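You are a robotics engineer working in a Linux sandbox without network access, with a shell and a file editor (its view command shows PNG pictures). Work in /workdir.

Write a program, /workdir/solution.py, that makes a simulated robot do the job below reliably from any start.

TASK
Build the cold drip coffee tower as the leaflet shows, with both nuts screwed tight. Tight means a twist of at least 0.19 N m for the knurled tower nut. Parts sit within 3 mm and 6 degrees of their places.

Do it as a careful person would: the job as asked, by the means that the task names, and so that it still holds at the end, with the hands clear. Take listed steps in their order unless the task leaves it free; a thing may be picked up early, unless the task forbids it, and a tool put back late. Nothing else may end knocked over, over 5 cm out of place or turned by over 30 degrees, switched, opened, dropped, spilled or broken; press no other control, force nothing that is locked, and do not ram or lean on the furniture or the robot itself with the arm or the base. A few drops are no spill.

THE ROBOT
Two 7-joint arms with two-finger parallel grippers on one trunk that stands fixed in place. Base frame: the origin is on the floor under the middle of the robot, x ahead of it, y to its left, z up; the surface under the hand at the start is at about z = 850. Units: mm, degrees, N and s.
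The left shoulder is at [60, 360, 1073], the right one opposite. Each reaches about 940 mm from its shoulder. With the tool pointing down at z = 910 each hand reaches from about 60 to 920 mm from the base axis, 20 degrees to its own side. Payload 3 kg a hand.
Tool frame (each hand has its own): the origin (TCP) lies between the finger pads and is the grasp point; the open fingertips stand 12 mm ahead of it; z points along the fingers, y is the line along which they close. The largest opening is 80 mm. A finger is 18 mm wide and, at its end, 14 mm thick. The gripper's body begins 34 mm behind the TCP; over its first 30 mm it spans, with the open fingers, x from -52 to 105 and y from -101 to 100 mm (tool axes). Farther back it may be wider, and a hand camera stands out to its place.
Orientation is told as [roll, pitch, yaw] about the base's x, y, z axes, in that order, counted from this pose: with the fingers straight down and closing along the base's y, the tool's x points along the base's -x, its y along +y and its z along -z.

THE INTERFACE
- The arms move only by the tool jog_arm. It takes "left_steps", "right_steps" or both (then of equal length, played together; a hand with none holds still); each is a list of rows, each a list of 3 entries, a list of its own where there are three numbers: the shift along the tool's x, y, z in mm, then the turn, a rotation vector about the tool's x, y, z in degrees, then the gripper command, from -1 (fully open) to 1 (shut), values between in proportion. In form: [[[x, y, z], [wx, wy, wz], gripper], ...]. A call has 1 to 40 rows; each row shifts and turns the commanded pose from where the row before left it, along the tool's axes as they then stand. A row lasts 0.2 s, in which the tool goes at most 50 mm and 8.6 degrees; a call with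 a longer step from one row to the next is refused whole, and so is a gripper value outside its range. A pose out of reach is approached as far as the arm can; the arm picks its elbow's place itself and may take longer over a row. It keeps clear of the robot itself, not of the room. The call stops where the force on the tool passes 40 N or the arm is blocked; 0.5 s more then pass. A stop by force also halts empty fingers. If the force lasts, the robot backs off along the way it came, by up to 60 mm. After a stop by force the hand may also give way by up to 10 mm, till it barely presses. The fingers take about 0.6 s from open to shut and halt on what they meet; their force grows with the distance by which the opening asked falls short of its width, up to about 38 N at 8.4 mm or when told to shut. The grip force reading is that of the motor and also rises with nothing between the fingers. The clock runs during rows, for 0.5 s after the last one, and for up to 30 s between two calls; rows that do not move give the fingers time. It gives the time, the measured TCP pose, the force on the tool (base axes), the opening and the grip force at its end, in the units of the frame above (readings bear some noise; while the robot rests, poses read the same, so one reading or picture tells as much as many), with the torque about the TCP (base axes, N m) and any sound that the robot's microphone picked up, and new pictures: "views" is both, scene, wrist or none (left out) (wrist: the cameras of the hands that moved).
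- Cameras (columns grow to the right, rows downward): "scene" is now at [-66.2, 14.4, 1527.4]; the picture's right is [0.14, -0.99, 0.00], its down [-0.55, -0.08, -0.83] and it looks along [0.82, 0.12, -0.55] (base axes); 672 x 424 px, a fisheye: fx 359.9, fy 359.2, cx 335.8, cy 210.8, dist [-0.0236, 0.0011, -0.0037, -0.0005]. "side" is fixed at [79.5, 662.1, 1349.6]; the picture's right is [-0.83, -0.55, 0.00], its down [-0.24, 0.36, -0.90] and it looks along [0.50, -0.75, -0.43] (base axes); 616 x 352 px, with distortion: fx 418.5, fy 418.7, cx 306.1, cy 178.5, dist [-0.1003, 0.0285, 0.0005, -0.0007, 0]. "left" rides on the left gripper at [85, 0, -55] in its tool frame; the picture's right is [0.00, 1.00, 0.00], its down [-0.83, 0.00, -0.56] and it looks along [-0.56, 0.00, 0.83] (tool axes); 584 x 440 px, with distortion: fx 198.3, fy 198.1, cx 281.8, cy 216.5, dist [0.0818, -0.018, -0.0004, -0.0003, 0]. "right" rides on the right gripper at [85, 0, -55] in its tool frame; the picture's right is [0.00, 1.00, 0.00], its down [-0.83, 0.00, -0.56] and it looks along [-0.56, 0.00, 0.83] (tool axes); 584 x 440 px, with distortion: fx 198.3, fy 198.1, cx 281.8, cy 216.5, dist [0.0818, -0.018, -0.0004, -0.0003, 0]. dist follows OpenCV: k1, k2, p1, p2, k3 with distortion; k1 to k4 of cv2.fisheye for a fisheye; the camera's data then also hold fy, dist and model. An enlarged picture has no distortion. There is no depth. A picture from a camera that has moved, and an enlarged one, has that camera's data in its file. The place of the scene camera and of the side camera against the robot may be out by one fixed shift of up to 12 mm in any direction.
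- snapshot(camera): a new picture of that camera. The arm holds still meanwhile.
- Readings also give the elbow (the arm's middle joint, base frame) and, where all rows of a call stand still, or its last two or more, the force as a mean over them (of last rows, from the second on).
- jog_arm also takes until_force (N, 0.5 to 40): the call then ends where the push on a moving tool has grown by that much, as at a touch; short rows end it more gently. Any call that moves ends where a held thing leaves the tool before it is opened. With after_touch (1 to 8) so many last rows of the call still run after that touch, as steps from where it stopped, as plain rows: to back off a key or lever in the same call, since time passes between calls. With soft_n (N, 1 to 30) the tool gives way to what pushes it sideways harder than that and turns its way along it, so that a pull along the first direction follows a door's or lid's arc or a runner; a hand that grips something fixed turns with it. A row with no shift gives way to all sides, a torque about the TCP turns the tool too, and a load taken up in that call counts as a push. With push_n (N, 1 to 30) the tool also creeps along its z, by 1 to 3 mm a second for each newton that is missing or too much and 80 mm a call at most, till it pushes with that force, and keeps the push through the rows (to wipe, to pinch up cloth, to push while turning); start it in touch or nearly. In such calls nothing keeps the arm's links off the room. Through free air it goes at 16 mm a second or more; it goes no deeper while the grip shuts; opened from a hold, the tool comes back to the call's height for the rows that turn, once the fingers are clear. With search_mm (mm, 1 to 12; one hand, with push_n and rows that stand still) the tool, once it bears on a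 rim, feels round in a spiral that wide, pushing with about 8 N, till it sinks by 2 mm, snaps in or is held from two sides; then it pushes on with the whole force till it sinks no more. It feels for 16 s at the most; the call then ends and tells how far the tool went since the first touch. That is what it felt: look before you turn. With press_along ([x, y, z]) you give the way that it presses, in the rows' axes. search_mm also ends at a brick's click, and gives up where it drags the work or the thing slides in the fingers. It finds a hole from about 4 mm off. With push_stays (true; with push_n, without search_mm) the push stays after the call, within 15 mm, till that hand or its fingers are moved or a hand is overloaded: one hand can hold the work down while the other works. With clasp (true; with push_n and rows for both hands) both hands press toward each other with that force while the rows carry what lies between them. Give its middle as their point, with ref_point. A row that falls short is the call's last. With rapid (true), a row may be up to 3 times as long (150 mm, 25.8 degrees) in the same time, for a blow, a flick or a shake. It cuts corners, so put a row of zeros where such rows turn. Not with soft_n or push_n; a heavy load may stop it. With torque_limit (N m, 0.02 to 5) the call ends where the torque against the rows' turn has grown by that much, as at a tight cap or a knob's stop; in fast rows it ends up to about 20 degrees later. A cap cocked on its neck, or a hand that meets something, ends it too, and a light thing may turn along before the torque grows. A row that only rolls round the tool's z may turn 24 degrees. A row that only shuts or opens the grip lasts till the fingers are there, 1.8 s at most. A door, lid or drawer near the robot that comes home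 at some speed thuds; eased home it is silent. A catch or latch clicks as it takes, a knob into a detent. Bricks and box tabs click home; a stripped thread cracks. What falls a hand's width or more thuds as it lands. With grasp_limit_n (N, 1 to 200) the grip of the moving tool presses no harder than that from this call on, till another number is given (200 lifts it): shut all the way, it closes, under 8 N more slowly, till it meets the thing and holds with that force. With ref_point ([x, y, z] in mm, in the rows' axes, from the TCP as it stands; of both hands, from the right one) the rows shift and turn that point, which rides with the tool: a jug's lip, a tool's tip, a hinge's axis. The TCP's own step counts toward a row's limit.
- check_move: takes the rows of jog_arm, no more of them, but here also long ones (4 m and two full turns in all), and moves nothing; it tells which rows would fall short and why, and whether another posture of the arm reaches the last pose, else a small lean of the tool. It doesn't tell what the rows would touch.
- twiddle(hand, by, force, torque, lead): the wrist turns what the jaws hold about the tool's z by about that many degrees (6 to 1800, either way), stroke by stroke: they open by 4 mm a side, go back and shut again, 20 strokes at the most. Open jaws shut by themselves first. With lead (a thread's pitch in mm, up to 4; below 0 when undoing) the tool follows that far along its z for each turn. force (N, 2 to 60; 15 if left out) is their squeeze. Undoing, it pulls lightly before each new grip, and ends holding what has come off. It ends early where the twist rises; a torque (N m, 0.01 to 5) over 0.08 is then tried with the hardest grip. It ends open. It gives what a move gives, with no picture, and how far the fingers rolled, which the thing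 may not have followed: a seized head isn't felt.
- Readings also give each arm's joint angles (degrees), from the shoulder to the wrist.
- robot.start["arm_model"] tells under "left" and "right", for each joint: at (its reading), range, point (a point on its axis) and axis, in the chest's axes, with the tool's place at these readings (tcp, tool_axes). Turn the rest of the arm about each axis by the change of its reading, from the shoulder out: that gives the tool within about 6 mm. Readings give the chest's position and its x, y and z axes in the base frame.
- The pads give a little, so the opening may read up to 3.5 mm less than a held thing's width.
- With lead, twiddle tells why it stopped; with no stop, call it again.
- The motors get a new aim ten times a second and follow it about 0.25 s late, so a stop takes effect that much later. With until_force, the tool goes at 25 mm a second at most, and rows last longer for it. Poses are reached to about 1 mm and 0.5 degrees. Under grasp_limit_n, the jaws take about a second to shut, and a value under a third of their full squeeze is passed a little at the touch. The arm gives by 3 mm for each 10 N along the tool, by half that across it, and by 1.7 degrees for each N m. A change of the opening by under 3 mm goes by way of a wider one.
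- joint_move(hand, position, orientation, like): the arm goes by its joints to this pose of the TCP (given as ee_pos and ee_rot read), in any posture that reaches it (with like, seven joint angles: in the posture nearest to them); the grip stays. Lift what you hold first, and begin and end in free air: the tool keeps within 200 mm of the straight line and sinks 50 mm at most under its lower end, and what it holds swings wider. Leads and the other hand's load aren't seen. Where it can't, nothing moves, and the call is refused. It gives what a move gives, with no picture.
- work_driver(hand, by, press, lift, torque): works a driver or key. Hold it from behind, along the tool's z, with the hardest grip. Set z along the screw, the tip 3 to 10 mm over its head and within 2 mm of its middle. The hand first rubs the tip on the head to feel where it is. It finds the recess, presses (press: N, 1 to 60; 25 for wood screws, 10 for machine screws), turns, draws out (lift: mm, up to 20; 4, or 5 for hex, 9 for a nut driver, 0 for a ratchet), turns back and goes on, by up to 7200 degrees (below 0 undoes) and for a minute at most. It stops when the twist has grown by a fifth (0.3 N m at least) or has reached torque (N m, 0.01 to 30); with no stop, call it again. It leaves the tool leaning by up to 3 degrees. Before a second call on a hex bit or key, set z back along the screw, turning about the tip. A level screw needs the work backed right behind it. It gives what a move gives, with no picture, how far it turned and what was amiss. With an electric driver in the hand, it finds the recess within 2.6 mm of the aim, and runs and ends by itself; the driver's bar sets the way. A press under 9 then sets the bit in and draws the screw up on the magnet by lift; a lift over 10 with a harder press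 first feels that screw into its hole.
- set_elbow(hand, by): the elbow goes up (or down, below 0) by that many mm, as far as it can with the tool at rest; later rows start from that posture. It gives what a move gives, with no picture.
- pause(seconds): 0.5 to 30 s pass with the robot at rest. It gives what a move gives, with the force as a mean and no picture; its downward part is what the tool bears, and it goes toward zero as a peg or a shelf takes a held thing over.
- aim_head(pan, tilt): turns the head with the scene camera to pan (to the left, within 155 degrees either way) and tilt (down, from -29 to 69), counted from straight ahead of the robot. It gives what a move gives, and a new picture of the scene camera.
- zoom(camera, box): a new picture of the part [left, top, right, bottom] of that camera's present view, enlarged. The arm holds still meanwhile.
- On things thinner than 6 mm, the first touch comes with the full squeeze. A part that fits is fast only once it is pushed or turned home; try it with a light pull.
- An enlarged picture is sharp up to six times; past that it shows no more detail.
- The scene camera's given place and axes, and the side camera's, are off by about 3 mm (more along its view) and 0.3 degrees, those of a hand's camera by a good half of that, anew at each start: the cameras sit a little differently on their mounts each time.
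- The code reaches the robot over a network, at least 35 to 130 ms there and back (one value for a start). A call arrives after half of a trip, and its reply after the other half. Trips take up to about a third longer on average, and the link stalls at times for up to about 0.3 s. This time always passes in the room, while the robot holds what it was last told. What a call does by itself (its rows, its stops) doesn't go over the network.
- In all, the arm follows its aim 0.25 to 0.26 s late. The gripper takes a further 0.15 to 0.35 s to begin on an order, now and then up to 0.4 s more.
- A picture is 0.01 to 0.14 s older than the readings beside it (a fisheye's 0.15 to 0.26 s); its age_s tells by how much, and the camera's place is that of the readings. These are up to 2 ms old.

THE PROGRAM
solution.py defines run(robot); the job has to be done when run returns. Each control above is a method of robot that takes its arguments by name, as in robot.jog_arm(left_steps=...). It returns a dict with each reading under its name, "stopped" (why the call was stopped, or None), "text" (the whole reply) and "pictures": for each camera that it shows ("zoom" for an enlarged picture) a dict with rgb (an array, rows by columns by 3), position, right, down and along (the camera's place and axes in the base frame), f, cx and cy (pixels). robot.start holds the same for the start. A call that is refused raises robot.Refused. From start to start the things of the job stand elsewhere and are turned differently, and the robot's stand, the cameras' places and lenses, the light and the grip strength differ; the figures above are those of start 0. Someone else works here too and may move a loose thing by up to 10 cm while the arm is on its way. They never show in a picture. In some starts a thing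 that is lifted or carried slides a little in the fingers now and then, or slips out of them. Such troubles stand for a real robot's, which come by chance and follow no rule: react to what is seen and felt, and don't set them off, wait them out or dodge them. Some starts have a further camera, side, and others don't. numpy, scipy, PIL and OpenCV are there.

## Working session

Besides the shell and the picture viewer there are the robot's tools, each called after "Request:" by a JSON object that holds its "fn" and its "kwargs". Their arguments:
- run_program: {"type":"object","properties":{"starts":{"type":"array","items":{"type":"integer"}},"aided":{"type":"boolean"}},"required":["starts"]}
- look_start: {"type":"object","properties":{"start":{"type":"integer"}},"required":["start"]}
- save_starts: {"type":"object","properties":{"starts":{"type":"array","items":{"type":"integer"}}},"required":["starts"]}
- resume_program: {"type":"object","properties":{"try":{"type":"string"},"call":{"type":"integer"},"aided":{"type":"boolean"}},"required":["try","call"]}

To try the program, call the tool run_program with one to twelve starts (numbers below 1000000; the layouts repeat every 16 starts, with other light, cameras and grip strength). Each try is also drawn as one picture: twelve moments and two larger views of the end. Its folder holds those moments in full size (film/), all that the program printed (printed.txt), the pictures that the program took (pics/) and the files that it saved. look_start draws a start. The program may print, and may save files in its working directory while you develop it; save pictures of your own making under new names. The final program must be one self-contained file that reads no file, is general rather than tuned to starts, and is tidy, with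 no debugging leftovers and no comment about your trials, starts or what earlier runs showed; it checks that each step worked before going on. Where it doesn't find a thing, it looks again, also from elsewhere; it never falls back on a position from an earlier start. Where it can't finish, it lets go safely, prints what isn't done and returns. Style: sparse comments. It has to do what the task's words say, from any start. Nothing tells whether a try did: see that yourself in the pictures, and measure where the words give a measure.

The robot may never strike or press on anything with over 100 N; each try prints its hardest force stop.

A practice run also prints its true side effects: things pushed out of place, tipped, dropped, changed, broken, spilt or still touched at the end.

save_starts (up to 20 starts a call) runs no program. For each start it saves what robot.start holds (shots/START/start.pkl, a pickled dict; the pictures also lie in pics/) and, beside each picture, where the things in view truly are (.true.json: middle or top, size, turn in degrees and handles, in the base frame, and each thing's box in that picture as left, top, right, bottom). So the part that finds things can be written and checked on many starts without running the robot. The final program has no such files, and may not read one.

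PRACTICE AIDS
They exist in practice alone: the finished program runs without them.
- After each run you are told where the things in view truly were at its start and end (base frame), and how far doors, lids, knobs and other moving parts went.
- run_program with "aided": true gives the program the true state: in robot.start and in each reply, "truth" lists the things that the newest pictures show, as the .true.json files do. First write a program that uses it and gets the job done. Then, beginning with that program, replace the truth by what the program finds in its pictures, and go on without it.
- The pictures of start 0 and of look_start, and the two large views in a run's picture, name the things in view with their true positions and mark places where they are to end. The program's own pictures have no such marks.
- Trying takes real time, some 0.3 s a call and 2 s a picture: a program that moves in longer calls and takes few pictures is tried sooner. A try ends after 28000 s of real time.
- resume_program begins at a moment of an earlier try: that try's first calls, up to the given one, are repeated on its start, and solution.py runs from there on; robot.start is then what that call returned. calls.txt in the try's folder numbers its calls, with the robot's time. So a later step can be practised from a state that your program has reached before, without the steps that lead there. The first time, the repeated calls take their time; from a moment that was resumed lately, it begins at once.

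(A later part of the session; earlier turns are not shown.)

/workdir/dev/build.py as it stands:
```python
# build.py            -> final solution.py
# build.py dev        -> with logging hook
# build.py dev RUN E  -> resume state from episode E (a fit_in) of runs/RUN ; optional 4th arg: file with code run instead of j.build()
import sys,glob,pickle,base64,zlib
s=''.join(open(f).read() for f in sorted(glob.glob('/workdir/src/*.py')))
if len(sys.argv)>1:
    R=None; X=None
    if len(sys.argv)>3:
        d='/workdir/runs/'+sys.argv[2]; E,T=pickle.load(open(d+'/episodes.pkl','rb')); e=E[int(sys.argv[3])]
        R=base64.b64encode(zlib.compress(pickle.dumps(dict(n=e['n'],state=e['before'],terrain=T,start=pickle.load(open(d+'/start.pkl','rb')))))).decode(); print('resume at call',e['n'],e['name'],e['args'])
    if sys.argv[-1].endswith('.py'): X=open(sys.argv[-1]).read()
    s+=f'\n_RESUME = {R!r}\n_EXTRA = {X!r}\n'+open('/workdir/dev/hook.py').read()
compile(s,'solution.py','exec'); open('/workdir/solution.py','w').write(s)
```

Request:
{"fn": "resume_program", "kwargs": {"try": "033_start6", "call": 107, "aided": true}}

```text
start 6: the program ran to its end; ended at 254 s after 70 calls; force stops 0; side effects: none; picture: runs/034_start6/film.png
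truly, at the start (base frame, mm): tower base middle [648.0, -10.0, 979.0], turned -178.0 degrees; glass carafe middle [848.0, 114.0, 886.0], turned 85.0 degrees; carafe funnel middle [705.0, -182.0, 866.0], turned -55.0 degrees; brass column middle [743.0, 285.0, 908.0], turned -92.0 degrees; brass column middle [742.0, 235.0, 908.0], turned -92.0 degrees; brass column middle [740.0, 185.0, 908.0], turned -92.0 degrees; brass column middle [738.0, 135.0, 908.0], turned -92.0 degrees; dark shelf middle [661.0, 212.0, 873.0], turned -92.0 degrees; pale shelf middle [571.0, 215.0, 873.0], turned -92.0 degrees; grounds glass middle [704.0, -307.0, 894.0], turned 112.0 degrees; filter disc middle [828.0, -86.0, 874.0], turned -29.0 degrees; drip spreader middle [586.0, -115.0, 862.0], turned 100.0 degrees; drip valve middle [477.0, -329.0, 869.0], turned 80.0 degrees; tank bung middle [482.0, -52.0, 856.0], turned -89.0 degrees; water tank middle [859.0, -315.0, 896.0], turned 45.0 degrees; tank lid middle [588.0, -205.0, 871.0], turned 31.0 degrees
truly, at the end (base frame, mm): tower base middle [648.0, -10.0, 979.0], turned -178.0 degrees; glass carafe middle [648.0, -10.0, 910.0], turned 25.0 degrees; carafe funnel middle [705.0, -182.0, 866.0], turned -55.0 degrees; brass column middle [743.0, 285.0, 908.0], turned -92.0 degrees; brass column middle [742.0, 235.0, 908.0], turned -92.0 degrees; brass column middle [740.0, 185.0, 908.0], turned -92.0 degrees; brass column middle [738.0, 135.0, 908.0], turned -92.0 degrees; dark shelf middle [661.0, 212.0, 873.0], turned -92.0 degrees; pale shelf middle [571.0, 215.0, 873.0], turned -92.0 degrees; grounds glass middle [704.0, -307.0, 894.0], turned 112.0 degrees; filter disc middle [828.0, -86.0, 874.0], turned -29.0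 degrees; drip spreader middle [586.0, -115.0, 862.0], turned 100.0 degrees; drip valve middle [477.0, -329.0, 869.0], turned 80.0 degrees; tank bung middle [482.0, -52.0, 856.0], turned -89.0 degrees; water tank middle [859.0, -315.0, 896.0], turned 45.0 degrees; tank lid middle [588.0, -205.0, 871.0], turned 31.0 degrees
built 1 calls 177 t 253 pics 51 cpu 52 real 143 mem ['447', '210']
```

```bash
cd /workdir; timeout 560 python3 dev/t13.py 1 6 > /tmp/t13_1.txt 2>&1; tail -n 15 /tmp/t13_0.txt /tmp/t13_1.txt
```

```text
==> /tmp/t13_0.txt <==
cinfDRAG (2, 6, 0) filter [607. -91.] 109 base [712. -44.] 11s
cinfDRAG (8, 5, 3) grounds glass [ 888. -218.] 90 base [618.  31.] 16s
total 511

==> /tmp/t13_1.txt <==
cinfDRAG (1, 6, 0) filter [ 816. -161.] 109 base [627.  26.] 8s
total 528
```

```bash
cd /workdir; (timeout 570 python3 dev/t12.py "range(0,8)" > /tmp/t12_0.txt 2>&1 &) ; timeout 570 python3 dev/t12.py "range(8,16)" > /tmp/t12_1.txt 2>&1; sleep 15; tail -n 20 /tmp/t12_0.txt /tmp/t12_1.txt | cut -c1-220
```

```text
==> /tmp/t12_0.txt <==
0 28s [612. -42.] fil:l30/30c22
1 30s [535. -60.]
2 40s [545. -25.] dar:l19/10c45REST-30
3 39s [549. -54.] dar:l20/20c47REST0
4 29s [629.  34.]
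5 35s [ 543. -145.]
6 29s [636.  -2.]
7 37s [610.  -5.] dar:l4/5c33REST0

==> /tmp/t12_1.txt <==
8 30s [595. -14.] val:r41/24c35REST66
9 51s [692. -37.] car:l20/20c33REST0 dar:l20/10c43REST30 (turn20) val:r37/29c41REST66
10 27s [557.  34.] fun:r15/15c34REST0
11 33s [503.  -4.] DRAGl24[ 0. 45.]
12 28s [513.  35.] bun:l30/30c23
13 43s [ 661. -101.] fun:r45/45c35
14 34s [604.  -1.] val:r40/29c37REST66 val:(y for the left arm)
15 41s [674. -47.] tan:r20/20c8REST0
```

```bash
cd /workdir; cat src/50_arm.py; cat src/10_geometry.py
```

```text
# ---------------------------------------------------------------- one arm

class Arm:
    def __init__(self, robot, readings, side):
        self.robot, self.readings, self.side = robot, readings, side
        self.chain, self.lens = Chain(robot.start, side), robot.start['pictures'][side]
        self.outward = -self.chain.inward
        self.mount, self.cast = CAMERA_MOUNT, (0, 0)
        self.opening, self.aim = 80, self.tool
        self.load = self.hold = None  # the part in the hand, and its pose in the tool frame
        self.lost = None
        self.home = shift(360, 480 * self.outward, 1290) @ DOWN
        self.home_joints = self.chain.postures(self.home[None], (0,))[1][0]

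    @property
    def tool(self):
        angles = self.readings[self.side + '_ee_rot']
        return pose(self.readings[self.side + '_ee_pos'], Rotation.from_euler('xyz', angles, True).as_matrix()) @ DOWN

    @property
    def joints(self):
        return np.array(self.readings[self.side + '_joint angles'])

    @property
    def width(self):
        return self.readings[self.side + '_width']

    @property
    def support(self):
        """The upward force on the tool."""
        return self.readings[self.side + '_ft_force'][2]

    @property
    def twist(self):
        """The torque on the tool about the vertical."""
        return self.readings[self.side + '_ft_torque'][2]

    def call(self, control, aim=None, **arguments):
        reply = getattr(self.robot, control)(**arguments)
        self.readings.update(reply)
        self.aim = self.tool if aim is None or reply['stopped'] or norm((aim - self.tool)[:3, 3]) > 4 else aim
        if self.load and self.opening == 0 and (self.width < 4 or 'left the tool' in str(reply['stopped'])):
            self.load.pose = self.tool @ self.hold
            self.lost, self.load = self.load, None
            raise Trouble(f'the {self.lost.kind.name} slipped out of the fingers')
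        return reply

    def move(self, *legs, **options):
        """Goes straight to each (pose, mm per row) in turn. Gives the reason if it was stopped."""
        poses = [self.aim]
        for goal, stride in legs:
            start = poses[-1]
            count = 1 + int(max(norm(goal[:3, 3] - start[:3, 3]) / stride, norm(rotvec(inv(start) @ goal)) / 6))
            poses += [blend(start, goal, (i + 1) / count) for i in range(count)]
        steps = [inv(a) @ b for a, b in itertools.pairwise(poses)]
        rows = [[step[:3, 3].round(4).tolist(), rotvec(step).round(4).tolist(), 1 - self.opening / 40] for step in steps]
        for i in range(0, len(rows), 40):
            reply = self.call('jog_arm', poses[:i + 41][-1], **{self.side + '_steps': rows[i:i + 40]}, **options)
            if reply['stopped']:
                break
        return reply['stopped']

    def reach(self, goal):
        """A short move that ends more exactly than rows do."""
        now = self.joints[None]
        self.swing(goal, self.chain.solve(now, self.chain.forward(now)[0] @ inv(self.tool) @ goal)[0][0], 0)

    def glide(self, goal):
        """Keeps to the straight line more closely than rows do."""
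        start, count = self.aim, 1 + int(norm((goal - self.aim)[:3, 3]) / 18)
        for i in range(count):
            self.reach(blend(start, goal, (i + 1) / count))

    def lower(self, goal, heights, free):
        """Steps down to these heights over the goal. Gives whether nothing came in the way."""
        for height in heights:
            self.reach(shift(z=height) @ goal)
            if self.support - free + 3 * (self.tool[2, 3] - goal[2, 3] - height) > 5 and self.support - free > 1.5:
                return False
        return True

    def rise(self, height):
        self.move((shift(z=min(height, 12)) @ self.aim, 6), (shift(z=height) @ self.aim, 22))

    def wipe(self, way):
        """Presses lightly on what is under the fingertips, draws it along and lifts off."""
        start, end = self.aim, pose(way) @ self.aim
        self.move(*[(start, 1)] * 6, (end, 3), *[(end, 1)] * 3, push_n=4, press_along=(-start[2, :3]).tolist())
        self.rise(start[2, 3] + 50 - self.tool[2, 3])

    def grip(self, opening):
        self.opening = float(np.clip(opening, 0, 80))
        self.move((self.aim, 1))

    def take(self, grip):
        """Shuts the fingers, which centres the part between them. Gives whether it is there."""
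        self.grip(0)
        if not -4 < self.width - grip.width < 2:
            self.grip(grip.opening)
            return False
        hold = inv(self.tool) @ grip.part.pose
        pinch = apply(hold, apply(grip.grasp, 3 * Z))
        self.load, self.hold = grip.part, shift(y=-pinch[1]) @ about(pinch, align(hold[:3, 2], hold[:3, 2] * (1, 0, 1))) @ hold
        return True

    def feels(self, width):
        """Whether something of that width is between the fingers."""
        opening = self.opening
        self.grip(0)
        found = abs(self.width - width) < 3
        self.grip(opening)
        return found

    def swing(self, goal, joints, splits=2):
        angles = Rotation.from_matrix((goal @ DOWN)[:3, :3]).as_euler('xyz', True)
        try:
            stopped = self.call('joint_move', goal, hand=self.side, position=goal[:3, 3].tolist(),
                                orientation=angles.tolist(), like=joints.tolist())['stopped']
        except self.robot.Refused as refusal:
            if not splits:
                raise Blocked(f'the {self.side} arm cannot go there: {refusal}') from None
            halfway = (self.joints + joints) / 2
            self.swing(self.chain.forward(halfway[None])[0][0], halfway, splits - 1)
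            return self.swing(goal, joints, splits - 1)
        if stopped:
            raise Trouble(f'the {self.side} arm was stopped: {stopped}')

    def look(self, points):
        """A list with an enlarged picture of the points; empty if they are out of view."""
        lens, camera = self.lens, self.tool @ self.mount
        ahead = apply(inv(camera), points)
        xy = ahead[:, :2] / np.maximum(ahead[:, 2:], 1)
        xy /= np.maximum(1, norm(xy)[:, None] / 1.7)
        r2 = norm(xy)[:, None] ** 2
        uv = xy * (1 + lens['dist'][0] * r2 + lens['dist'][1] * r2 ** 2) * lens['f'] + (lens['cx'], lens['cy'])
        size = np.array(lens['rgb'].shape[1::-1])
        low, high = np.clip([uv.min(0), uv.max(0)], 0, size)
        if (high - low).min() < 10:
            return []
        pad = np.maximum(size / 6 - (high - low), 0) / 2
        box = np.clip([low - pad, high + pad], 0, size).ravel()
        picture = self.robot.zoom(camera=self.side, box=box.tolist())['pictures']['zoom']
        return [View(picture['rgb'], camera, picture['f'], (picture['cx'], picture['cy']), self.tool, self.width, self.cast)]

    def look_at(self, point, radius):
        return self.look(point + radius * np.vstack([circle(8), Z, -Z, circle(8)[:, [0, 2, 1]], circle(8)[:, [2, 0, 1]]]))


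"""Builds the cold drip coffee tower. Units: mm, degrees, N. Poses are 4x4 matrices in the base frame."""
import itertools
from collections import Counter
from contextlib import suppress
from dataclasses import dataclass
from functools import cache, cached_property, partial

import cv2
import numpy as np
from scipy.sparse.csgraph import dijkstra
from scipy.spatial import cKDTree
from scipy.spatial.transform import Rotation

X, Y, Z = np.eye(3)
COUNTER = 850
WORK_AREA = (270, -620), (1020, 620)


class Trouble(Exception):
    """A step did not work out."""


class Blocked(Trouble):
    """An arm cannot go where it should."""


# ---------------------------------------------------------------- geometry

def unit(v):
    v = np.asarray(v, float)
    return v / np.maximum(np.linalg.norm(v, axis=-1, keepdims=True), 1e-12)


def norm(v):
    return np.sqrt(np.einsum('...i,...i', v, v))


def pose(p=(0, 0, 0), rot=None):
    T = np.eye(4)
    T[:3, 3] = p
    if rot is not None:
        T[:3, :3] = rot
    return T


def shift(x=0.0, y=0.0, z=0.0):
    return pose((x, y, z))


def turn(rotvec):
    return pose(rot=cv2.Rodrigues(np.radians(np.asarray(rotvec, float)))[0])


def rotvec(T):
    return Rotation.from_matrix(T[..., :3, :3]).as_rotvec(degrees=True)


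def inv(T):
    return np.linalg.inv(T)


def apply(T, points):
    return np.asarray(points, float) @ T[:3, :3].T + T[:3, 3]


def blend(A, B, s):
    T = turn(s * rotvec(B @ inv(A))) @ A
    T[:3, 3] = (1 - s) * A[:3, 3] + s * B[:3, 3]
    return T


def wrap(angle, period=360):
    return (angle + period / 2) % period - period / 2


def heading(v):
    return np.degrees(np.arctan2(v[..., 1], v[..., 0]))


def lean(T):
    return np.degrees(np.arccos(np.clip(T[..., 2, 2], -1, 1)))


def circle(n):
    a = np.arange(n) * 2 * np.pi / n
    return np.stack([np.cos(a), np.sin(a), 0 * a], -1)


def corners(lo, hi):
    return np.array(list(itertools.product(*zip(lo, hi))), float)


def align(a, b):
    """The least turn that takes direction a to b."""
    axis = np.cross(a, b)
    return turn(unit(axis) * np.degrees(np.arctan2(norm(axis), np.dot(a, b))))


def about(point, T):
    return pose(point) @ T @ pose(-np.asarray(point))


def thinned(points, grain):
    return points[np.unique(np.floor(points[:, :3] / grain) @ (1, 1e3, 1e6), return_index=True)[1]]


def as_balls(points, radius=0):
    return np.column_stack([points, np.full(len(points), float(radius))])


DOWN = pose(rot=np.diag([-1.0, 1.0, -1.0]))
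```

```bash
cd /workdir; cp -r src keep/src_035; python3 dev/build.py dev; df -h /workdir | tail -1; free -m
```

```text
/dev/vda        252G   11G   71G  13% /
               total        used        free      shared  buff/cache   available
Mem:            3984         404        3321          13         532        3580
Swap:              0           0           0
```

Request:
{"fn": "run_program", "kwargs": {"starts": [305,306,307,310,311,312,313,314,315,317]}}

```text
start 305: the program ran to its end; ended at 1210 s after 691 calls; force stops 0; side effects: none; picture: runs/035_start305/film.png
truly, at the start (base frame, mm): tower base middle [627.0, 26.0, 979.0], turned 4.0 degrees; glass carafe middle [747.0, -223.0, 886.0], turned -150.0 degrees; carafe funnel middle [418.0, -57.0, 858.0], turned 19.0 degrees; brass column middle [645.0, 290.0, 908.0], turned -90.0 degrees; brass column middle [645.0, 240.0, 908.0], turned -90.0 degrees; brass column middle [645.0, 190.0, 908.0], turned -90.0 degrees; brass column middle [645.0, 140.0, 908.0], turned -90.0 degrees; dark shelf middle [565.0, 215.0, 873.0], turned -90.0 degrees; pale shelf middle [475.0, 215.0, 873.0], turned -90.0 degrees; grounds glass middle [473.0, -324.0, 894.0], turned -167.0 degrees; filter disc middle [740.0, -99.0, 874.0], turned -155.0 degrees; drip spreader middle [418.0, 38.0, 858.0], turned 6.0 degrees; drip valve middle [398.0, -189.0, 882.0], turned 39.0 degrees; tank bung middle [568.0, 359.0, 856.0], turned 97.0 degrees; water tank middle [639.0, -85.0, 896.0], turned 61.0 degrees; tank lid middle [648.0, -361.0, 870.0], turned -145.0 degrees
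truly, at the end (base frame, mm): tower base middle [627.0, 26.0, 979.0], turned 5.0 degrees; glass carafe middle [627.0, 26.0, 910.0], turned -131.0 degrees; carafe funnel middle [627.0, 26.0, 947.0], turned 69.0 degrees; brass column middle [688.0, 32.0, 924.0], turned -100.0 degrees; brass column middle [566.0, 21.0, 924.0], turned -70.0 degrees; brass column middle [689.0, 32.0, 1034.0], turned -85.0 degrees; brass column middle [565.0, 21.0, 1034.0], turned -115.0 degrees; dark shelf middle [627.0, 26.0, 979.0], turned -175.0 degrees; pale shelf middle [627.0, 27.0, 1089.0], turned -175.0 degrees; grounds glass middle [627.0, 25.0, 1010.0], turned -133.0 degrees; filter disc middle [627.0, 26.0, 1012.0], turned -180.0 degrees; drip spreader middle [628.0, 25.0, 1047.0], turned -20.0 degrees; drip valve middle [627.0, 19.0, 1094.0], turned 5.0 degrees; tank bung middle [626.0, 26.0, 1110.0], turned 71.0 degrees; water tank middle [627.0, 27.0, 1150.0], turned 66.0 degrees; tank lid middle [626.0, 26.0, 1202.0], turned -94.0 degrees
built 17 calls 691 t 1210 pics 198 cpu 95 real 2220 mem ['517', '239']

start 306: the program ran to its end; ended at 1932 s after 1241 calls; force stops 0; side effects: none; picture: runs/035_start306/film.png
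truly, at the start (base frame, mm): tower base middle [713.0, -45.0, 979.0], turned 169.0 degrees; glass carafe middle [593.0, -378.0, 890.0], turned -167.0 degrees; carafe funnel middle [613.0, -258.0, 866.0], turned 81.0 degrees; brass column middle [745.0, 290.0, 908.0], turned -90.0 degrees; brass column middle [745.0, 240.0, 908.0], turned -90.0 degrees; brass column middle [745.0, 190.0, 908.0], turned -90.0 degrees; brass column middle [745.0, 140.0, 908.0], turned -90.0 degrees; dark shelf middle [665.0, 215.0, 873.0], turned -90.0 degrees; pale shelf middle [575.0, 215.0, 873.0], turned -90.0 degrees; grounds glass middle [751.0, -197.0, 894.0], turned -110.0 degrees; filter disc middle [567.0, -51.0, 874.0], turned 136.0 degrees; drip spreader middle [545.0, -132.0, 865.0], turned 142.0 degrees; drip valve middle [477.0, -233.0, 869.0], turned 79.0 degrees; tank bung middle [585.0, 332.0, 861.0], turned -115.0 degrees; water tank middle [733.0, -637.0, 735.0], turned 170.0 degrees; tank lid middle [879.0, -155.0, 863.0], turned -166.0 degrees
truly, at the end (base frame, mm): tower base middle [714.0, -50.0, 979.0], turned 161.0 degrees; glass carafe middle [714.0, -50.0, 910.0], turned -21.0 degrees; carafe funnel middle [715.0, -50.0, 947.0], turned 122.0 degrees; brass column middle [655.0, -30.0, 924.0], turned -138.0 degrees; brass column middle [773.0, -71.0, 924.0], turned -109.0 degrees; brass column middle [655.0, -30.0, 1034.0], turned -116.0 degrees; brass column middle [772.0, -71.0, 1034.0], turned -19.0 degrees; dark shelf middle [715.0, -50.0, 979.0], turned 161.0 degrees; pale shelf middle [714.0, -51.0, 1089.0], turned 160.0 degrees; grounds glass middle [715.0, -51.0, 1010.0], turned -100.0 degrees; filter disc middle [716.0, -50.0, 1012.0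], turned 148.0 degrees; drip spreader middle [716.0, -51.0, 1047.0], turned 59.0 degrees; drip valve middle [717.0, -43.0, 1094.0], turned 161.0 degrees; tank bung middle [715.0, -50.0, 1110.0], turned 160.0 degrees; water tank middle [715.0, -50.0, 1150.0], turned -102.0 degrees; tank lid middle [715.0, -51.0, 1202.0], turned -170.0 degrees
the nut does not come tight; trying again
the nut does not come tight; trying again
built 17 calls 1241 t 1932 pics 305 cpu 191 real 3543 mem ['524', '298']

start 307: the program ran to its end; ended at 1276 s after 763 calls; force stops 0; side effects: none; picture: runs/035_start307/film.png
truly, at the start (base frame, mm): tower base middle [620.0, -63.0, 979.0], turned -1.0 degrees; glass carafe middle [774.0, -4.0, 886.0], turned -17.0 degrees; carafe funnel middle [809.0, -114.0, 858.0], turned -121.0 degrees; brass column middle [745.0, 240.0, 908.0], turned -90.0 degrees; brass column middle [745.0, 190.0, 908.0], turned -90.0 degrees; brass column middle [745.0, 140.0, 908.0], turned -90.0 degrees; brass column middle [745.0, 90.0, 908.0], turned -90.0 degrees; dark shelf middle [665.0, 165.0, 873.0], turned -90.0 degrees; pale shelf middle [575.0, 165.0, 873.0], turned -90.0 degrees; grounds glass middle [664.0, -334.0, 894.0], turned 61.0 degrees; filter disc middle [577.0, -345.0, 882.0], turned 89.0 degrees; drip spreader middle [595.0, -174.0, 863.0], turned 0.0 degrees; drip valve middle [465.0, -278.0, 875.0], turned -123.0 degrees; tank bung middle [520.0, 299.0, 856.0], turned -153.0 degrees; water tank middle [858.0, -287.0, 896.0], turned -176.0 degrees; tank lid middle [637.0, -430.0, 864.0], turned 164.0 degrees
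truly, at the end (base frame, mm): tower base middle [620.0, -63.0, 979.0], turned -2.0 degrees; glass carafe middle [620.0, -64.0, 910.0], turned -19.0 degrees; carafe funnel middle [620.0, -63.0, 947.0], turned -93.0 degrees; brass column middle [559.0, -61.0, 1034.0], turned -123.0 degrees; brass column middle [682.0, -65.0, 924.0], turned -17.0 degrees; brass column middle [558.0, -61.0, 924.0], turned -93.0 degrees; brass column middle [682.0, -65.0, 1034.0], turned -94.0 degrees; dark shelf middle [620.0, -63.0, 979.0], turned -2.0 degrees; pale shelf middle [621.0, -63.0, 1089.0], turned 177.0 degrees; grounds glass middle [619.0, -64.0, 1010.0], turned 74.0 degrees; filter disc middle [619.0, -64.0, 1012.0], turned 118.0 degrees; drip spreader middle [619.0, -63.0, 1047.0], turned -29.0 degrees; drip valve middle [620.0, -71.0, 1094.0], turned -2.0 degrees; tank bung middle [621.0, -63.0, 1110.0], turned 172.0 degrees; water tank middle [621.0, -63.0, 1150.0], turned -148.0 degrees; tank lid middle [621.0, -63.0, 1202.0], turned -167.0 degrees
built 17 calls 763 t 1276 pics 209 cpu 116 real 2268 mem ['496', '238']

start 310: the program ran to its end; ended at 1175 s after 698 calls; force stops 0; side effects: none; picture: runs/035_start310/film.png
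truly, at the start (base frame, mm): tower base middle [648.0, -10.0, 979.0], turned -178.0 degrees; glass carafe middle [848.0, 114.0, 886.0], turned 85.0 degrees; carafe funnel middle [705.0, -182.0, 866.0], turned -55.0 degrees; brass column middle [743.0, 285.0, 908.0], turned -92.0 degrees; brass column middle [742.0, 235.0, 908.0], turned -92.0 degrees; brass column middle [740.0, 185.0, 908.0], turned -92.0 degrees; brass column middle [738.0, 135.0, 908.0], turned -92.0 degrees; dark shelf middle [661.0, 212.0, 873.0], turned -92.0 degrees; pale shelf middle [571.0, 215.0, 873.0], turned -92.0 degrees; grounds glass middle [704.0, -307.0, 894.0], turned 112.0 degrees; filter disc middle [828.0, -86.0, 874.0], turned -29.0 degrees; drip spreader middle [586.0, -115.0, 862.0], turned 100.0 degrees; drip valve middle [477.0, -329.0, 869.0], turned 80.0 degrees; tank bung middle [482.0, -52.0, 856.0], turned -89.0 degrees; water tank middle [859.0, -315.0, 896.0], turned 45.0 degrees; tank lid middle [588.0, -205.0, 871.0], turned 31.0 degrees
truly, at the end (base frame, mm): tower base middle [648.0, -8.0, 979.0], turned -178.0 degrees; glass carafe middle [648.0, -8.0, 910.0], turned 27.0 degrees; carafe funnel middle [648.0, -8.0, 947.0], turned -68.0 degrees; brass column middle [586.0, -10.0, 924.0], turned -134.0 degrees; brass column middle [709.0, -7.0, 924.0], turned -106.0 degrees; brass column middle [586.0, -11.0, 1034.0], turned -108.0 degrees; brass column middle [709.0, -7.0, 1034.0], turned -90.0 degrees; dark shelf middle [648.0, -8.0, 979.0], turned -178.0 degrees; pale shelf middle [647.0, -9.0, 1089.0], turned -178.0 degrees; grounds glass middle [648.0, -9.0, 1010.0], turned 129.0 degrees; filter disc middle [648.0, -8.0, 1012.0], turned -58.0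 degrees; drip spreader middle [648.0, -9.0, 1047.0], turned 41.0 degrees; drip valve middle [648.0, -2.0, 1094.0], turned -180.0 degrees; tank bung middle [648.0, -9.0, 1110.0], turned -86.0 degrees; water tank middle [648.0, -9.0, 1150.0], turned 77.0 degrees; tank lid middle [648.0, -10.0, 1202.0], turned 48.0 degrees
built 17 calls 697 t 1175 pics 197 cpu 109 real 2264 mem ['506', '229']

start 311: the program ran to its end; ended at 1242 s after 724 calls; force stops 0; side effects: none; picture: runs/035_start311/film.png
truly, at the start (base frame, mm): tower base middle [612.0, 26.0, 979.0], turned -86.0 degrees; glass carafe middle [868.0, -90.0, 886.0], turned 142.0 degrees; carafe funnel middle [616.0, -154.0, 866.0], turned 61.0 degrees; brass column middle [695.0, 340.0, 908.0], turned -90.0 degrees; brass column middle [695.0, 290.0, 908.0], turned -90.0 degrees; brass column middle [695.0, 240.0, 908.0], turned -90.0 degrees; brass column middle [695.0, 190.0, 908.0], turned -90.0 degrees; dark shelf middle [615.0, 265.0, 873.0], turned -90.0 degrees; pale shelf middle [525.0, 265.0, 873.0], turned -90.0 degrees; grounds glass middle [499.0, 41.0, 886.0], turned 139.0 degrees; filter disc middle [419.0, -13.0, 874.0], turned -147.0 degrees; drip spreader middle [483.0, -195.0, 866.0], turned -135.0 degrees; drip valve middle [527.0, -285.0, 882.0], turned 150.0 degrees; tank bung middle [806.0, 178.0, 856.0], turned -140.0 degrees; water tank middle [705.0, -288.0, 904.0], turned -36.0 degrees; tank lid middle [764.0, -8.0, 863.0], turned -140.0 degrees
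truly, at the end (base frame, mm): tower base middle [612.0, 26.0, 979.0], turned -86.0 degrees; glass carafe middle [612.0, 26.0, 910.0], turned 131.0 degrees; carafe funnel middle [612.0, 26.0, 947.0], turned 110.0 degrees; brass column middle [608.0, 88.0, 1034.0], turned -116.0 degrees; brass column middle [616.0, -36.0, 1034.0], turned -120.0 degrees; brass column middle [616.0, -35.0, 924.0], turned -26.0 degrees; brass column middle [608.0, 88.0, 924.0], turned -100.0 degrees; dark shelf middle [612.0, 26.0, 979.0], turned -87.0 degrees; pale shelf middle [612.0, 26.0, 1089.0], turned -87.0 degrees; grounds glass middle [613.0, 26.0, 1010.0], turned 142.0 degrees; filter disc middle [614.0, 27.0, 1012.0], turned -128.0 degrees; drip spreader middle [613.0, 26.0, 1047.0], turned -132.0 degrees; drip valve middle [605.0, 25.0, 1094.0], turned -86.0 degrees; tank bung middle [612.0, 25.0, 1110.0], turned -136.0 degrees; water tank middle [612.0, 25.0, 1150.0], turned -2.0 degrees; tank lid middle [612.0, 25.0, 1202.0], turned -151.0 degrees
built 17 calls 724 t 1242 pics 209 cpu 100 real 2312 mem ['492', '230']

start 312: the program ran to its end; ended at 1372 s after 824 calls; force stops 0; side effects: none; picture: runs/035_start312/film.png
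truly, at the start (base frame, mm): tower base middle [617.0, 31.0, 979.0], turned -92.0 degrees; glass carafe middle [855.0, -240.0, 886.0], turned -149.0 degrees; carafe funnel middle [716.0, -120.0, 866.0], turned -79.0 degrees; brass column middle [745.0, 340.0, 908.0], turned -90.0 degrees; brass column middle [745.0, 290.0, 908.0], turned -90.0 degrees; brass column middle [745.0, 240.0, 908.0], turned -90.0 degrees; brass column middle [745.0, 190.0, 908.0], turned -90.0 degrees; dark shelf middle [665.0, 265.0, 873.0], turned -90.0 degrees; pale shelf middle [575.0, 265.0, 873.0], turned -90.0 degrees; grounds glass middle [884.0, -151.0, 886.0], turned 117.0 degrees; filter disc middle [765.0, 28.0, 874.0], turned 88.0 degrees; drip spreader middle [596.0, -294.0, 866.0], turned 82.0 degrees; drip valve middle [459.0, -168.0, 868.0], turned -20.0 degrees; tank bung middle [500.0, 453.0, 856.0], turned -144.0 degrees; water tank middle [731.0, -297.0, 904.0], turned 26.0 degrees; tank lid middle [506.0, -19.0, 863.0], turned -67.0 degrees
truly, at the end (base frame, mm): tower base middle [617.0, 31.0, 979.0], turned -92.0 degrees; glass carafe middle [617.0, 31.0, 910.0], turned -150.0 degrees; carafe funnel middle [617.0, 32.0, 947.0], turned -6.0 degrees; brass column middle [619.0, 93.0, 924.0], turned -151.0 degrees; brass column middle [616.0, -31.0, 1034.0], turned -127.0 degrees; brass column middle [616.0, -31.0, 924.0], turned 28.0 degrees; brass column middle [619.0, 93.0, 1034.0], turned -91.0 degrees; dark shelf middle [618.0, 31.0, 979.0], turned -92.0 degrees; pale shelf middle [617.0, 31.0, 1089.0], turned -92.0 degrees; grounds glass middle [618.0, 31.0, 1010.0], turned 100.0 degrees; filter disc middle [618.0, 32.0, 1012.0], turned 59.0 degrees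; drip spreader middle [618.0, 32.0, 1047.0], turned 125.0 degrees; drip valve middle [610.0, 32.0, 1094.0], turned -91.0 degrees; tank bung middle [618.0, 32.0, 1110.0], turned 170.0 degrees; water tank middle [618.0, 32.0, 1150.0], turned 54.0 degrees; tank lid middle [618.0, 32.0, 1202.0], turned -72.0 degrees
the pale shelf slipped out of the fingers; trying again
built 17 calls 824 t 1372 pics 234 cpu 142 real 2426 mem ['504', '258']

start 313: the program ran to its end; ended at 1230 s after 697 calls; force stops 0; side effects: none; picture: runs/035_start313/film.png
truly, at the start (base frame, mm): tower base middle [619.0, -17.0, 979.0], turned -95.0 degrees; glass carafe middle [809.0, -16.0, 886.0], turned 44.0 degrees; carafe funnel middle [556.0, -178.0, 866.0], turned 139.0 degrees; brass column middle [745.0, 290.0, 908.0], turned -90.0 degrees; brass column middle [745.0, 240.0, 908.0], turned -90.0 degrees; brass column middle [745.0, 190.0, 908.0], turned -90.0 degrees; brass column middle [745.0, 140.0, 908.0], turned -90.0 degrees; dark shelf middle [665.0, 215.0, 873.0], turned -90.0 degrees; pale shelf middle [575.0, 215.0, 873.0], turned -90.0 degrees; grounds glass middle [919.0, -221.0, 886.0], turned -5.0 degrees; filter disc middle [507.0, -4.0, 874.0], turned 87.0 degrees; drip spreader middle [556.0, -350.0, 866.0], turned 103.0 degrees; drip valve middle [680.0, -352.0, 868.0], turned -127.0 degrees; tank bung middle [749.0, 68.0, 856.0], turned -124.0 degrees; water tank middle [860.0, -135.0, 896.0], turned 94.0 degrees; tank lid middle [733.0, -188.0, 871.0], turned 151.0 degrees
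truly, at the end (base frame, mm): tower base middle [618.0, -17.0, 979.0], turned -98.0 degrees; glass carafe middle [618.0, -16.0, 910.0], turned -38.0 degrees; carafe funnel middle [618.0, -15.0, 947.0], turned -110.0 degrees; brass column middle [626.0, 45.0, 924.0], turned -157.0 degrees; brass column middle [610.0, -78.0, 1034.0], turned -128.0 degrees; brass column middle [610.0, -79.0, 924.0], turned -37.0 degrees; brass column middle [626.0, 45.0, 1034.0], turned -113.0 degrees; dark shelf middle [618.0, -17.0, 979.0], turned -98.0 degrees; pale shelf middle [618.0, -17.0, 1089.0], turned -98.0 degrees; grounds glass middle [619.0, -17.0, 1010.0], turned -57.0 degrees; filter disc middle [619.0, -16.0, 1012.0], turned 65.0 degrees; drip spreader middle [618.0, -17.0, 1047.0], turned 5.0 degrees; drip valve middle [611.0, -15.0, 1094.0], turned -98.0 degrees; tank bung middle [619.0, -16.0, 1110.0], turned -147.0 degrees; water tank middle [619.0, -16.0, 1150.0], turned 101.0 degrees; tank lid middle [619.0, -16.0, 1202.0], turned 144.0 degrees
built 17 calls 697 t 1230 pics 196 cpu 119 real 2337 mem ['496', '228']

start 314: the program ran to its end; ended at 1235 s after 746 calls; force stops 0; side effects: none; picture: runs/035_start314/film.png
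truly, at the start (base frame, mm): tower base middle [643.0, 27.0, 979.0], turned -98.0 degrees; glass carafe middle [789.0, 63.0, 886.0], turned -114.0 degrees; carafe funnel middle [797.0, -27.0, 858.0], turned -95.0 degrees; brass column middle [745.0, 340.0, 908.0], turned -90.0 degrees; brass column middle [745.0, 290.0, 908.0], turned -90.0 degrees; brass column middle [745.0, 240.0, 908.0], turned -90.0 degrees; brass column middle [745.0, 190.0, 908.0], turned -90.0 degrees; dark shelf middle [665.0, 265.0, 873.0], turned -90.0 degrees; pale shelf middle [575.0, 265.0, 873.0], turned -90.0 degrees; grounds glass middle [910.0, -122.0, 886.0], turned -176.0 degrees; filter disc middle [517.0, -286.0, 882.0], turned 150.0 degrees; drip spreader middle [510.0, 57.0, 858.0], turned -127.0 degrees; drip valve middle [516.0, -27.0, 865.0], turned -123.0 degrees; tank bung middle [453.0, 279.0, 856.0], turned 175.0 degrees; water tank middle [710.0, -288.0, 904.0], turned -73.0 degrees; tank lid middle [651.0, -158.0, 871.0], turned -151.0 degrees
truly, at the end (base frame, mm): tower base middle [642.0, 28.0, 979.0], turned -100.0 degrees; glass carafe middle [642.0, 27.0, 910.0], turned -36.0 degrees; carafe funnel middle [642.0, 28.0, 947.0], turned 180.0 degrees; brass column middle [653.0, 89.0, 924.0], turned -145.0 degrees; brass column middle [631.0, -33.0, 1034.0], turned -116.0 degrees; brass column middle [632.0, -33.0, 924.0], turned 20.0 degrees; brass column middle [654.0, 89.0, 1034.0], turned -100.0 degrees; dark shelf middle [642.0, 28.0, 979.0], turned -100.0 degrees; pale shelf middle [643.0, 28.0, 1089.0], turned -101.0 degrees; grounds glass middle [643.0, 28.0, 1010.0], turned 144.0 degrees; filter disc middle [644.0, 28.0, 1012.0], turned 170.0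 degrees; drip spreader middle [643.0, 28.0, 1047.0], turned -136.0 degrees; drip valve middle [635.0, 29.0, 1094.0], turned -95.0 degrees; tank bung middle [643.0, 28.0, 1110.0], turned -164.0 degrees; water tank middle [643.0, 28.0, 1150.0], turned -39.0 degrees; tank lid middle [642.0, 28.0, 1202.0], turned 94.0 degrees
built 17 calls 746 t 1235 pics 210 cpu 112 real 2350 mem ['496', '236']

start 315: the program ran to its end; ended at 1179 s after 706 calls; force stops 0; side effects: none; picture: runs/035_start315/film.png
truly, at the start (base frame, mm): tower base middle [653.0, 26.0, 979.0], turned -4.0 degrees; glass carafe middle [510.0, -96.0, 894.0], turned -80.0 degrees; carafe funnel middle [450.0, 26.0, 858.0], turned -150.0 degrees; brass column middle [693.0, 332.0, 908.0], turned -90.0 degrees; brass column middle [693.0, 282.0, 908.0], turned -90.0 degrees; brass column middle [693.0, 232.0, 908.0], turned -90.0 degrees; brass column middle [694.0, 182.0, 908.0], turned -90.0 degrees; dark shelf middle [613.0, 256.0, 873.0], turned -90.0 degrees; pale shelf middle [523.0, 255.0, 873.0], turned -90.0 degrees; grounds glass middle [681.0, -209.0, 894.0], turned -89.0 degrees; filter disc middle [841.0, -75.0, 874.0], turned 142.0 degrees; drip spreader middle [790.0, -318.0, 858.0], turned 104.0 degrees; drip valve middle [449.0, -178.0, 882.0], turned -58.0 degrees; tank bung middle [445.0, 301.0, 864.0], turned -178.0 degrees; water tank middle [833.0, -205.0, 896.0], turned -27.0 degrees; tank lid middle [586.0, -299.0, 871.0], turned 123.0 degrees
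truly, at the end (base frame, mm): tower base middle [654.0, 27.0, 979.0], turned -5.0 degrees; glass carafe middle [654.0, 26.0, 910.0], turned -100.0 degrees; carafe funnel middle [654.0, 27.0, 947.0], turned -140.0 degrees; brass column middle [715.0, 21.0, 924.0], turned -154.0 degrees; brass column middle [592.0, 32.0, 924.0], turned -64.0 degrees; brass column middle [716.0, 21.0, 1034.0], turned -101.0 degrees; brass column middle [592.0, 32.0, 1034.0], turned -110.0 degrees; dark shelf middle [654.0, 26.0, 979.0], turned 175.0 degrees; pale shelf middle [654.0, 27.0, 1089.0], turned 175.0 degrees; grounds glass middle [654.0, 26.0, 1010.0], turned -117.0 degrees; filter disc middle [653.0, 25.0, 1012.0], turned 137.0 degrees; drip spreader middle [654.0, 26.0, 1047.0], turned 114.0 degrees; drip valve middle [653.0, 20.0, 1094.0], turned -5.0 degrees; tank bung middle [654.0, 27.0, 1110.0], turned -138.0 degrees; water tank middle [653.0, 27.0, 1150.0], turned -3.0 degrees; tank lid middle [654.0, 27.0, 1202.0], turned -77.0 degrees
the grounds glass slipped out of the fingers; trying again
built 17 calls 706 t 1179 pics 203 cpu 91 real 2281 mem ['502', '246']

start 317: the program ran to its end; ended at 1180 s after 717 calls; force stops 0; side effects: none; picture: runs/035_start317/film.png
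truly, at the start (base frame, mm): tower base middle [630.0, 38.0, 979.0], turned -151.0 degrees; glass carafe middle [369.0, -57.0, 886.0], turned -92.0 degrees; carafe funnel middle [543.0, -213.0, 866.0], turned -173.0 degrees; brass column middle [637.0, 335.0, 908.0], turned -91.0 degrees; brass column middle [636.0, 285.0, 908.0], turned -91.0 degrees; brass column middle [635.0, 235.0, 908.0], turned -91.0 degrees; brass column middle [633.0, 185.0, 908.0], turned -91.0 degrees; dark shelf middle [555.0, 262.0, 873.0], turned -91.0 degrees; pale shelf middle [465.0, 264.0, 873.0], turned -91.0 degrees; grounds glass middle [746.0, -280.0, 886.0], turned 156.0 degrees; filter disc middle [391.0, 68.0, 874.0], turned 127.0 degrees; drip spreader middle [632.0, -99.0, 866.0], turned -3.0 degrees; drip valve middle [462.0, -119.0, 882.0], turned -148.0 degrees; tank bung middle [476.0, -45.0, 856.0], turned 94.0 degrees; water tank middle [713.0, -186.0, 898.0], turned -27.0 degrees; tank lid middle [510.0, -311.0, 870.0], turned -23.0 degrees
truly, at the end (base frame, mm): tower base middle [630.0, 39.0, 979.0], turned -152.0 degrees; glass carafe middle [630.0, 39.0, 910.0], turned -109.0 degrees; carafe funnel middle [631.0, 38.0, 947.0], turned 165.0 degrees; brass column middle [575.0, 10.0, 924.0], turned -152.0 degrees; brass column middle [684.0, 68.0, 924.0], turned -108.0 degrees; brass column middle [575.0, 10.0, 1034.0], turned -109.0 degrees; brass column middle [685.0, 67.0, 1034.0], turned -109.0 degrees; dark shelf middle [629.0, 39.0, 979.0], turned -152.0 degrees; pale shelf middle [630.0, 38.0, 1089.0], turned -152.0 degrees; grounds glass middle [629.0, 38.0, 1010.0], turned 169.0 degrees; filter disc middle [629.0, 38.0, 1012.0], turned 110.0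 degrees; drip spreader middle [630.0, 38.0, 1047.0], turned 6.0 degrees; drip valve middle [626.0, 45.0, 1094.0], turned -152.0 degrees; tank bung middle [630.0, 39.0, 1110.0], turned 109.0 degrees; water tank middle [629.0, 39.0, 1150.0], turned 53.0 degrees; tank lid middle [630.0, 39.0, 1202.0], turned 79.0 degrees
the tank slipped out of the fingers; trying again
built 17 calls 717 t 1180 pics 210 cpu 100 real 2278 mem ['507', '235']
```

```bash
cd /workdir; cat dev/nuts; bash dev/nuts 035; cat dev/lg
```

```text
for r in $(for a in "$@"; do ls -d /workdir/runs/$a*; done); do echo -n "$(basename $r): "; grep -E "> screw|TEXT|torque_limit" $r/log.txt | sed -E "s/.*> screw.*/|/; s/.*TEXT.*rose to the torque.*'fingers rolled', ([-0-9]+).*/\1:OK/; s/.*TEXT.*too hard.{0,40}about ([0-9.]+).*'fingers rolled', ([-0-9]+).*/\2:slip\1/; s/.*TEXT \[\('stopped', (None|.{0,60}).*'fingers rolled', ([-0-9]+).*/\2:\1/; s/.*torque_limit': ([0-9.]{1,4}).*stopped in row ([0-9]+).*/s\1@\2/; s/.*torque_limit': ([0-9.]{1,4}).*/s\1-/; s/:None//; s/s0\./s/" | tr '\n' ' '; echo; done
035_start305: | 970 650 568:OK | 980 640 580:OK 
035_start306: | 980 640 768 s15@2 s28- s28- s28- s28- s25- s25- s26- s24- s21- s2@3 | s22- s22- s22- s22- s22- s22- s22- s22- s22- s22- s24- s22- s22- s22- s22- s22- s23- s22- s22- s22- s22- s22- s14@5 s28- s28- s28- s28- s25- s29- s23- s22- s21- s21- | s14@12 s29- s28- s28- s28- s25- s25- s22- s22- s21- s2- | s14@2 s28- s31- s28- s29- s25- s25- s22- s22@10 
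035_start307: | 980 640 537:slip0.25 s29- s29- s28- s28@3 | 1060 409 740:slip0.27 s28- s28- s30- s28@5 
035_start310: | 1080 404 724:OK | 1020 560 674:OK 
035_start311: | 1040 371 746:OK | 1030 590 589:OK 
035_start312: | 980 473 748:OK | 1110 438 610:slip0.27 s28@3 
035_start313: | 1070 550 622:slip0.25 s30@11 | 980 640 804:OK 
035_start314: | 1020 600 572:slip0.26 s28@4 | 1050 570 705:OK 
035_start315: | 980 640 547:OK | 990 510 707:OK 
035_start317: | 1000 566 670:OK | 1010 610 565:OK 
#!/bin/bash
# lg RUN [from_call to_call] : with range shows moves as well
f=$(ls -d /workdir/runs/$1 /workdir/runs/$1_* 2>/dev/null| head -1)/log.txt
if [ -n "$2" ]; then awk -v a=$2 -v b=$3 '$1>=a && $1<=b' $f | grep -v -E " view |> refit|> observe"; else grep -E "> fit_in|< (choose|observe|refit|inspect|search)|!|REFUSED|TEXT|Error" $f; fi | sed -E 's/ +/ /g; s/\[ /[/g; s/ \]/]/g; s/,//g; s/until_force/uf/; s/ [0-9.]+s (None )?/ /; s/TRUE-EST/TE/' | cut -c1-${W:-175}
```

```bash
cd /workdir; grep -n "> fit_in\|> screw\|! screw" runs/035_start306/log.txt | tail -14; grep -n "> fit_in\|> screw" runs/035_start314/log.txt | tail -6
```

```text
725: 422  567.3  > fit_in E141 ('step', 9, 'column')
790: 457  606.7  > fit_in E155 ('step', 10, 'pale shelf')
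850: 487  640.4  > fit_in E169 ('step', 11, 'nut')
900: 513  672.1  > screw E180 ('step', 11, 'nut')
1027: 607  999.1  > fit_in E195 ('step', 12, 'nut')
1083: 639 1043.1  > screw E206 ('step', 12, 'nut')
1385: 876 1442.3   ! screw Trouble('the nut does not come tight')
1388: 876 1442.3  > screw E240 ('step', 12, 'nut')
1510: 977 1594.2   ! screw Trouble('the nut does not come tight')
1513: 977 1594.2  > screw E252 ('step', 12, 'nut')
1616:1060 1714.1  > fit_in E262 ('step', 13, 'valve')
1678:1092 1751.1  > fit_in E276 ('step', 14, 'bung')
1804:1180 1830.1  > fit_in E294 ('step', 15, 'tank')
1867:1211 1894.1  > fit_in E308 ('step', 16, 'lid')
978: 563  858.0  > fit_in E192 ('step', 12, 'nut')
1051: 604  895.7  > screw E207 ('step', 12, 'nut')
1083: 623 1087.7  > fit_in E212 ('step', 13, 'valve')
1145: 655 1123.4  > fit_in E226 ('step', 14, 'bung')
1204: 684 1155.9  > fit_in E240 ('step', 15, 'tank')
1265: 715 1193.6  > fit_in E254 ('step', 16, 'lid')
```

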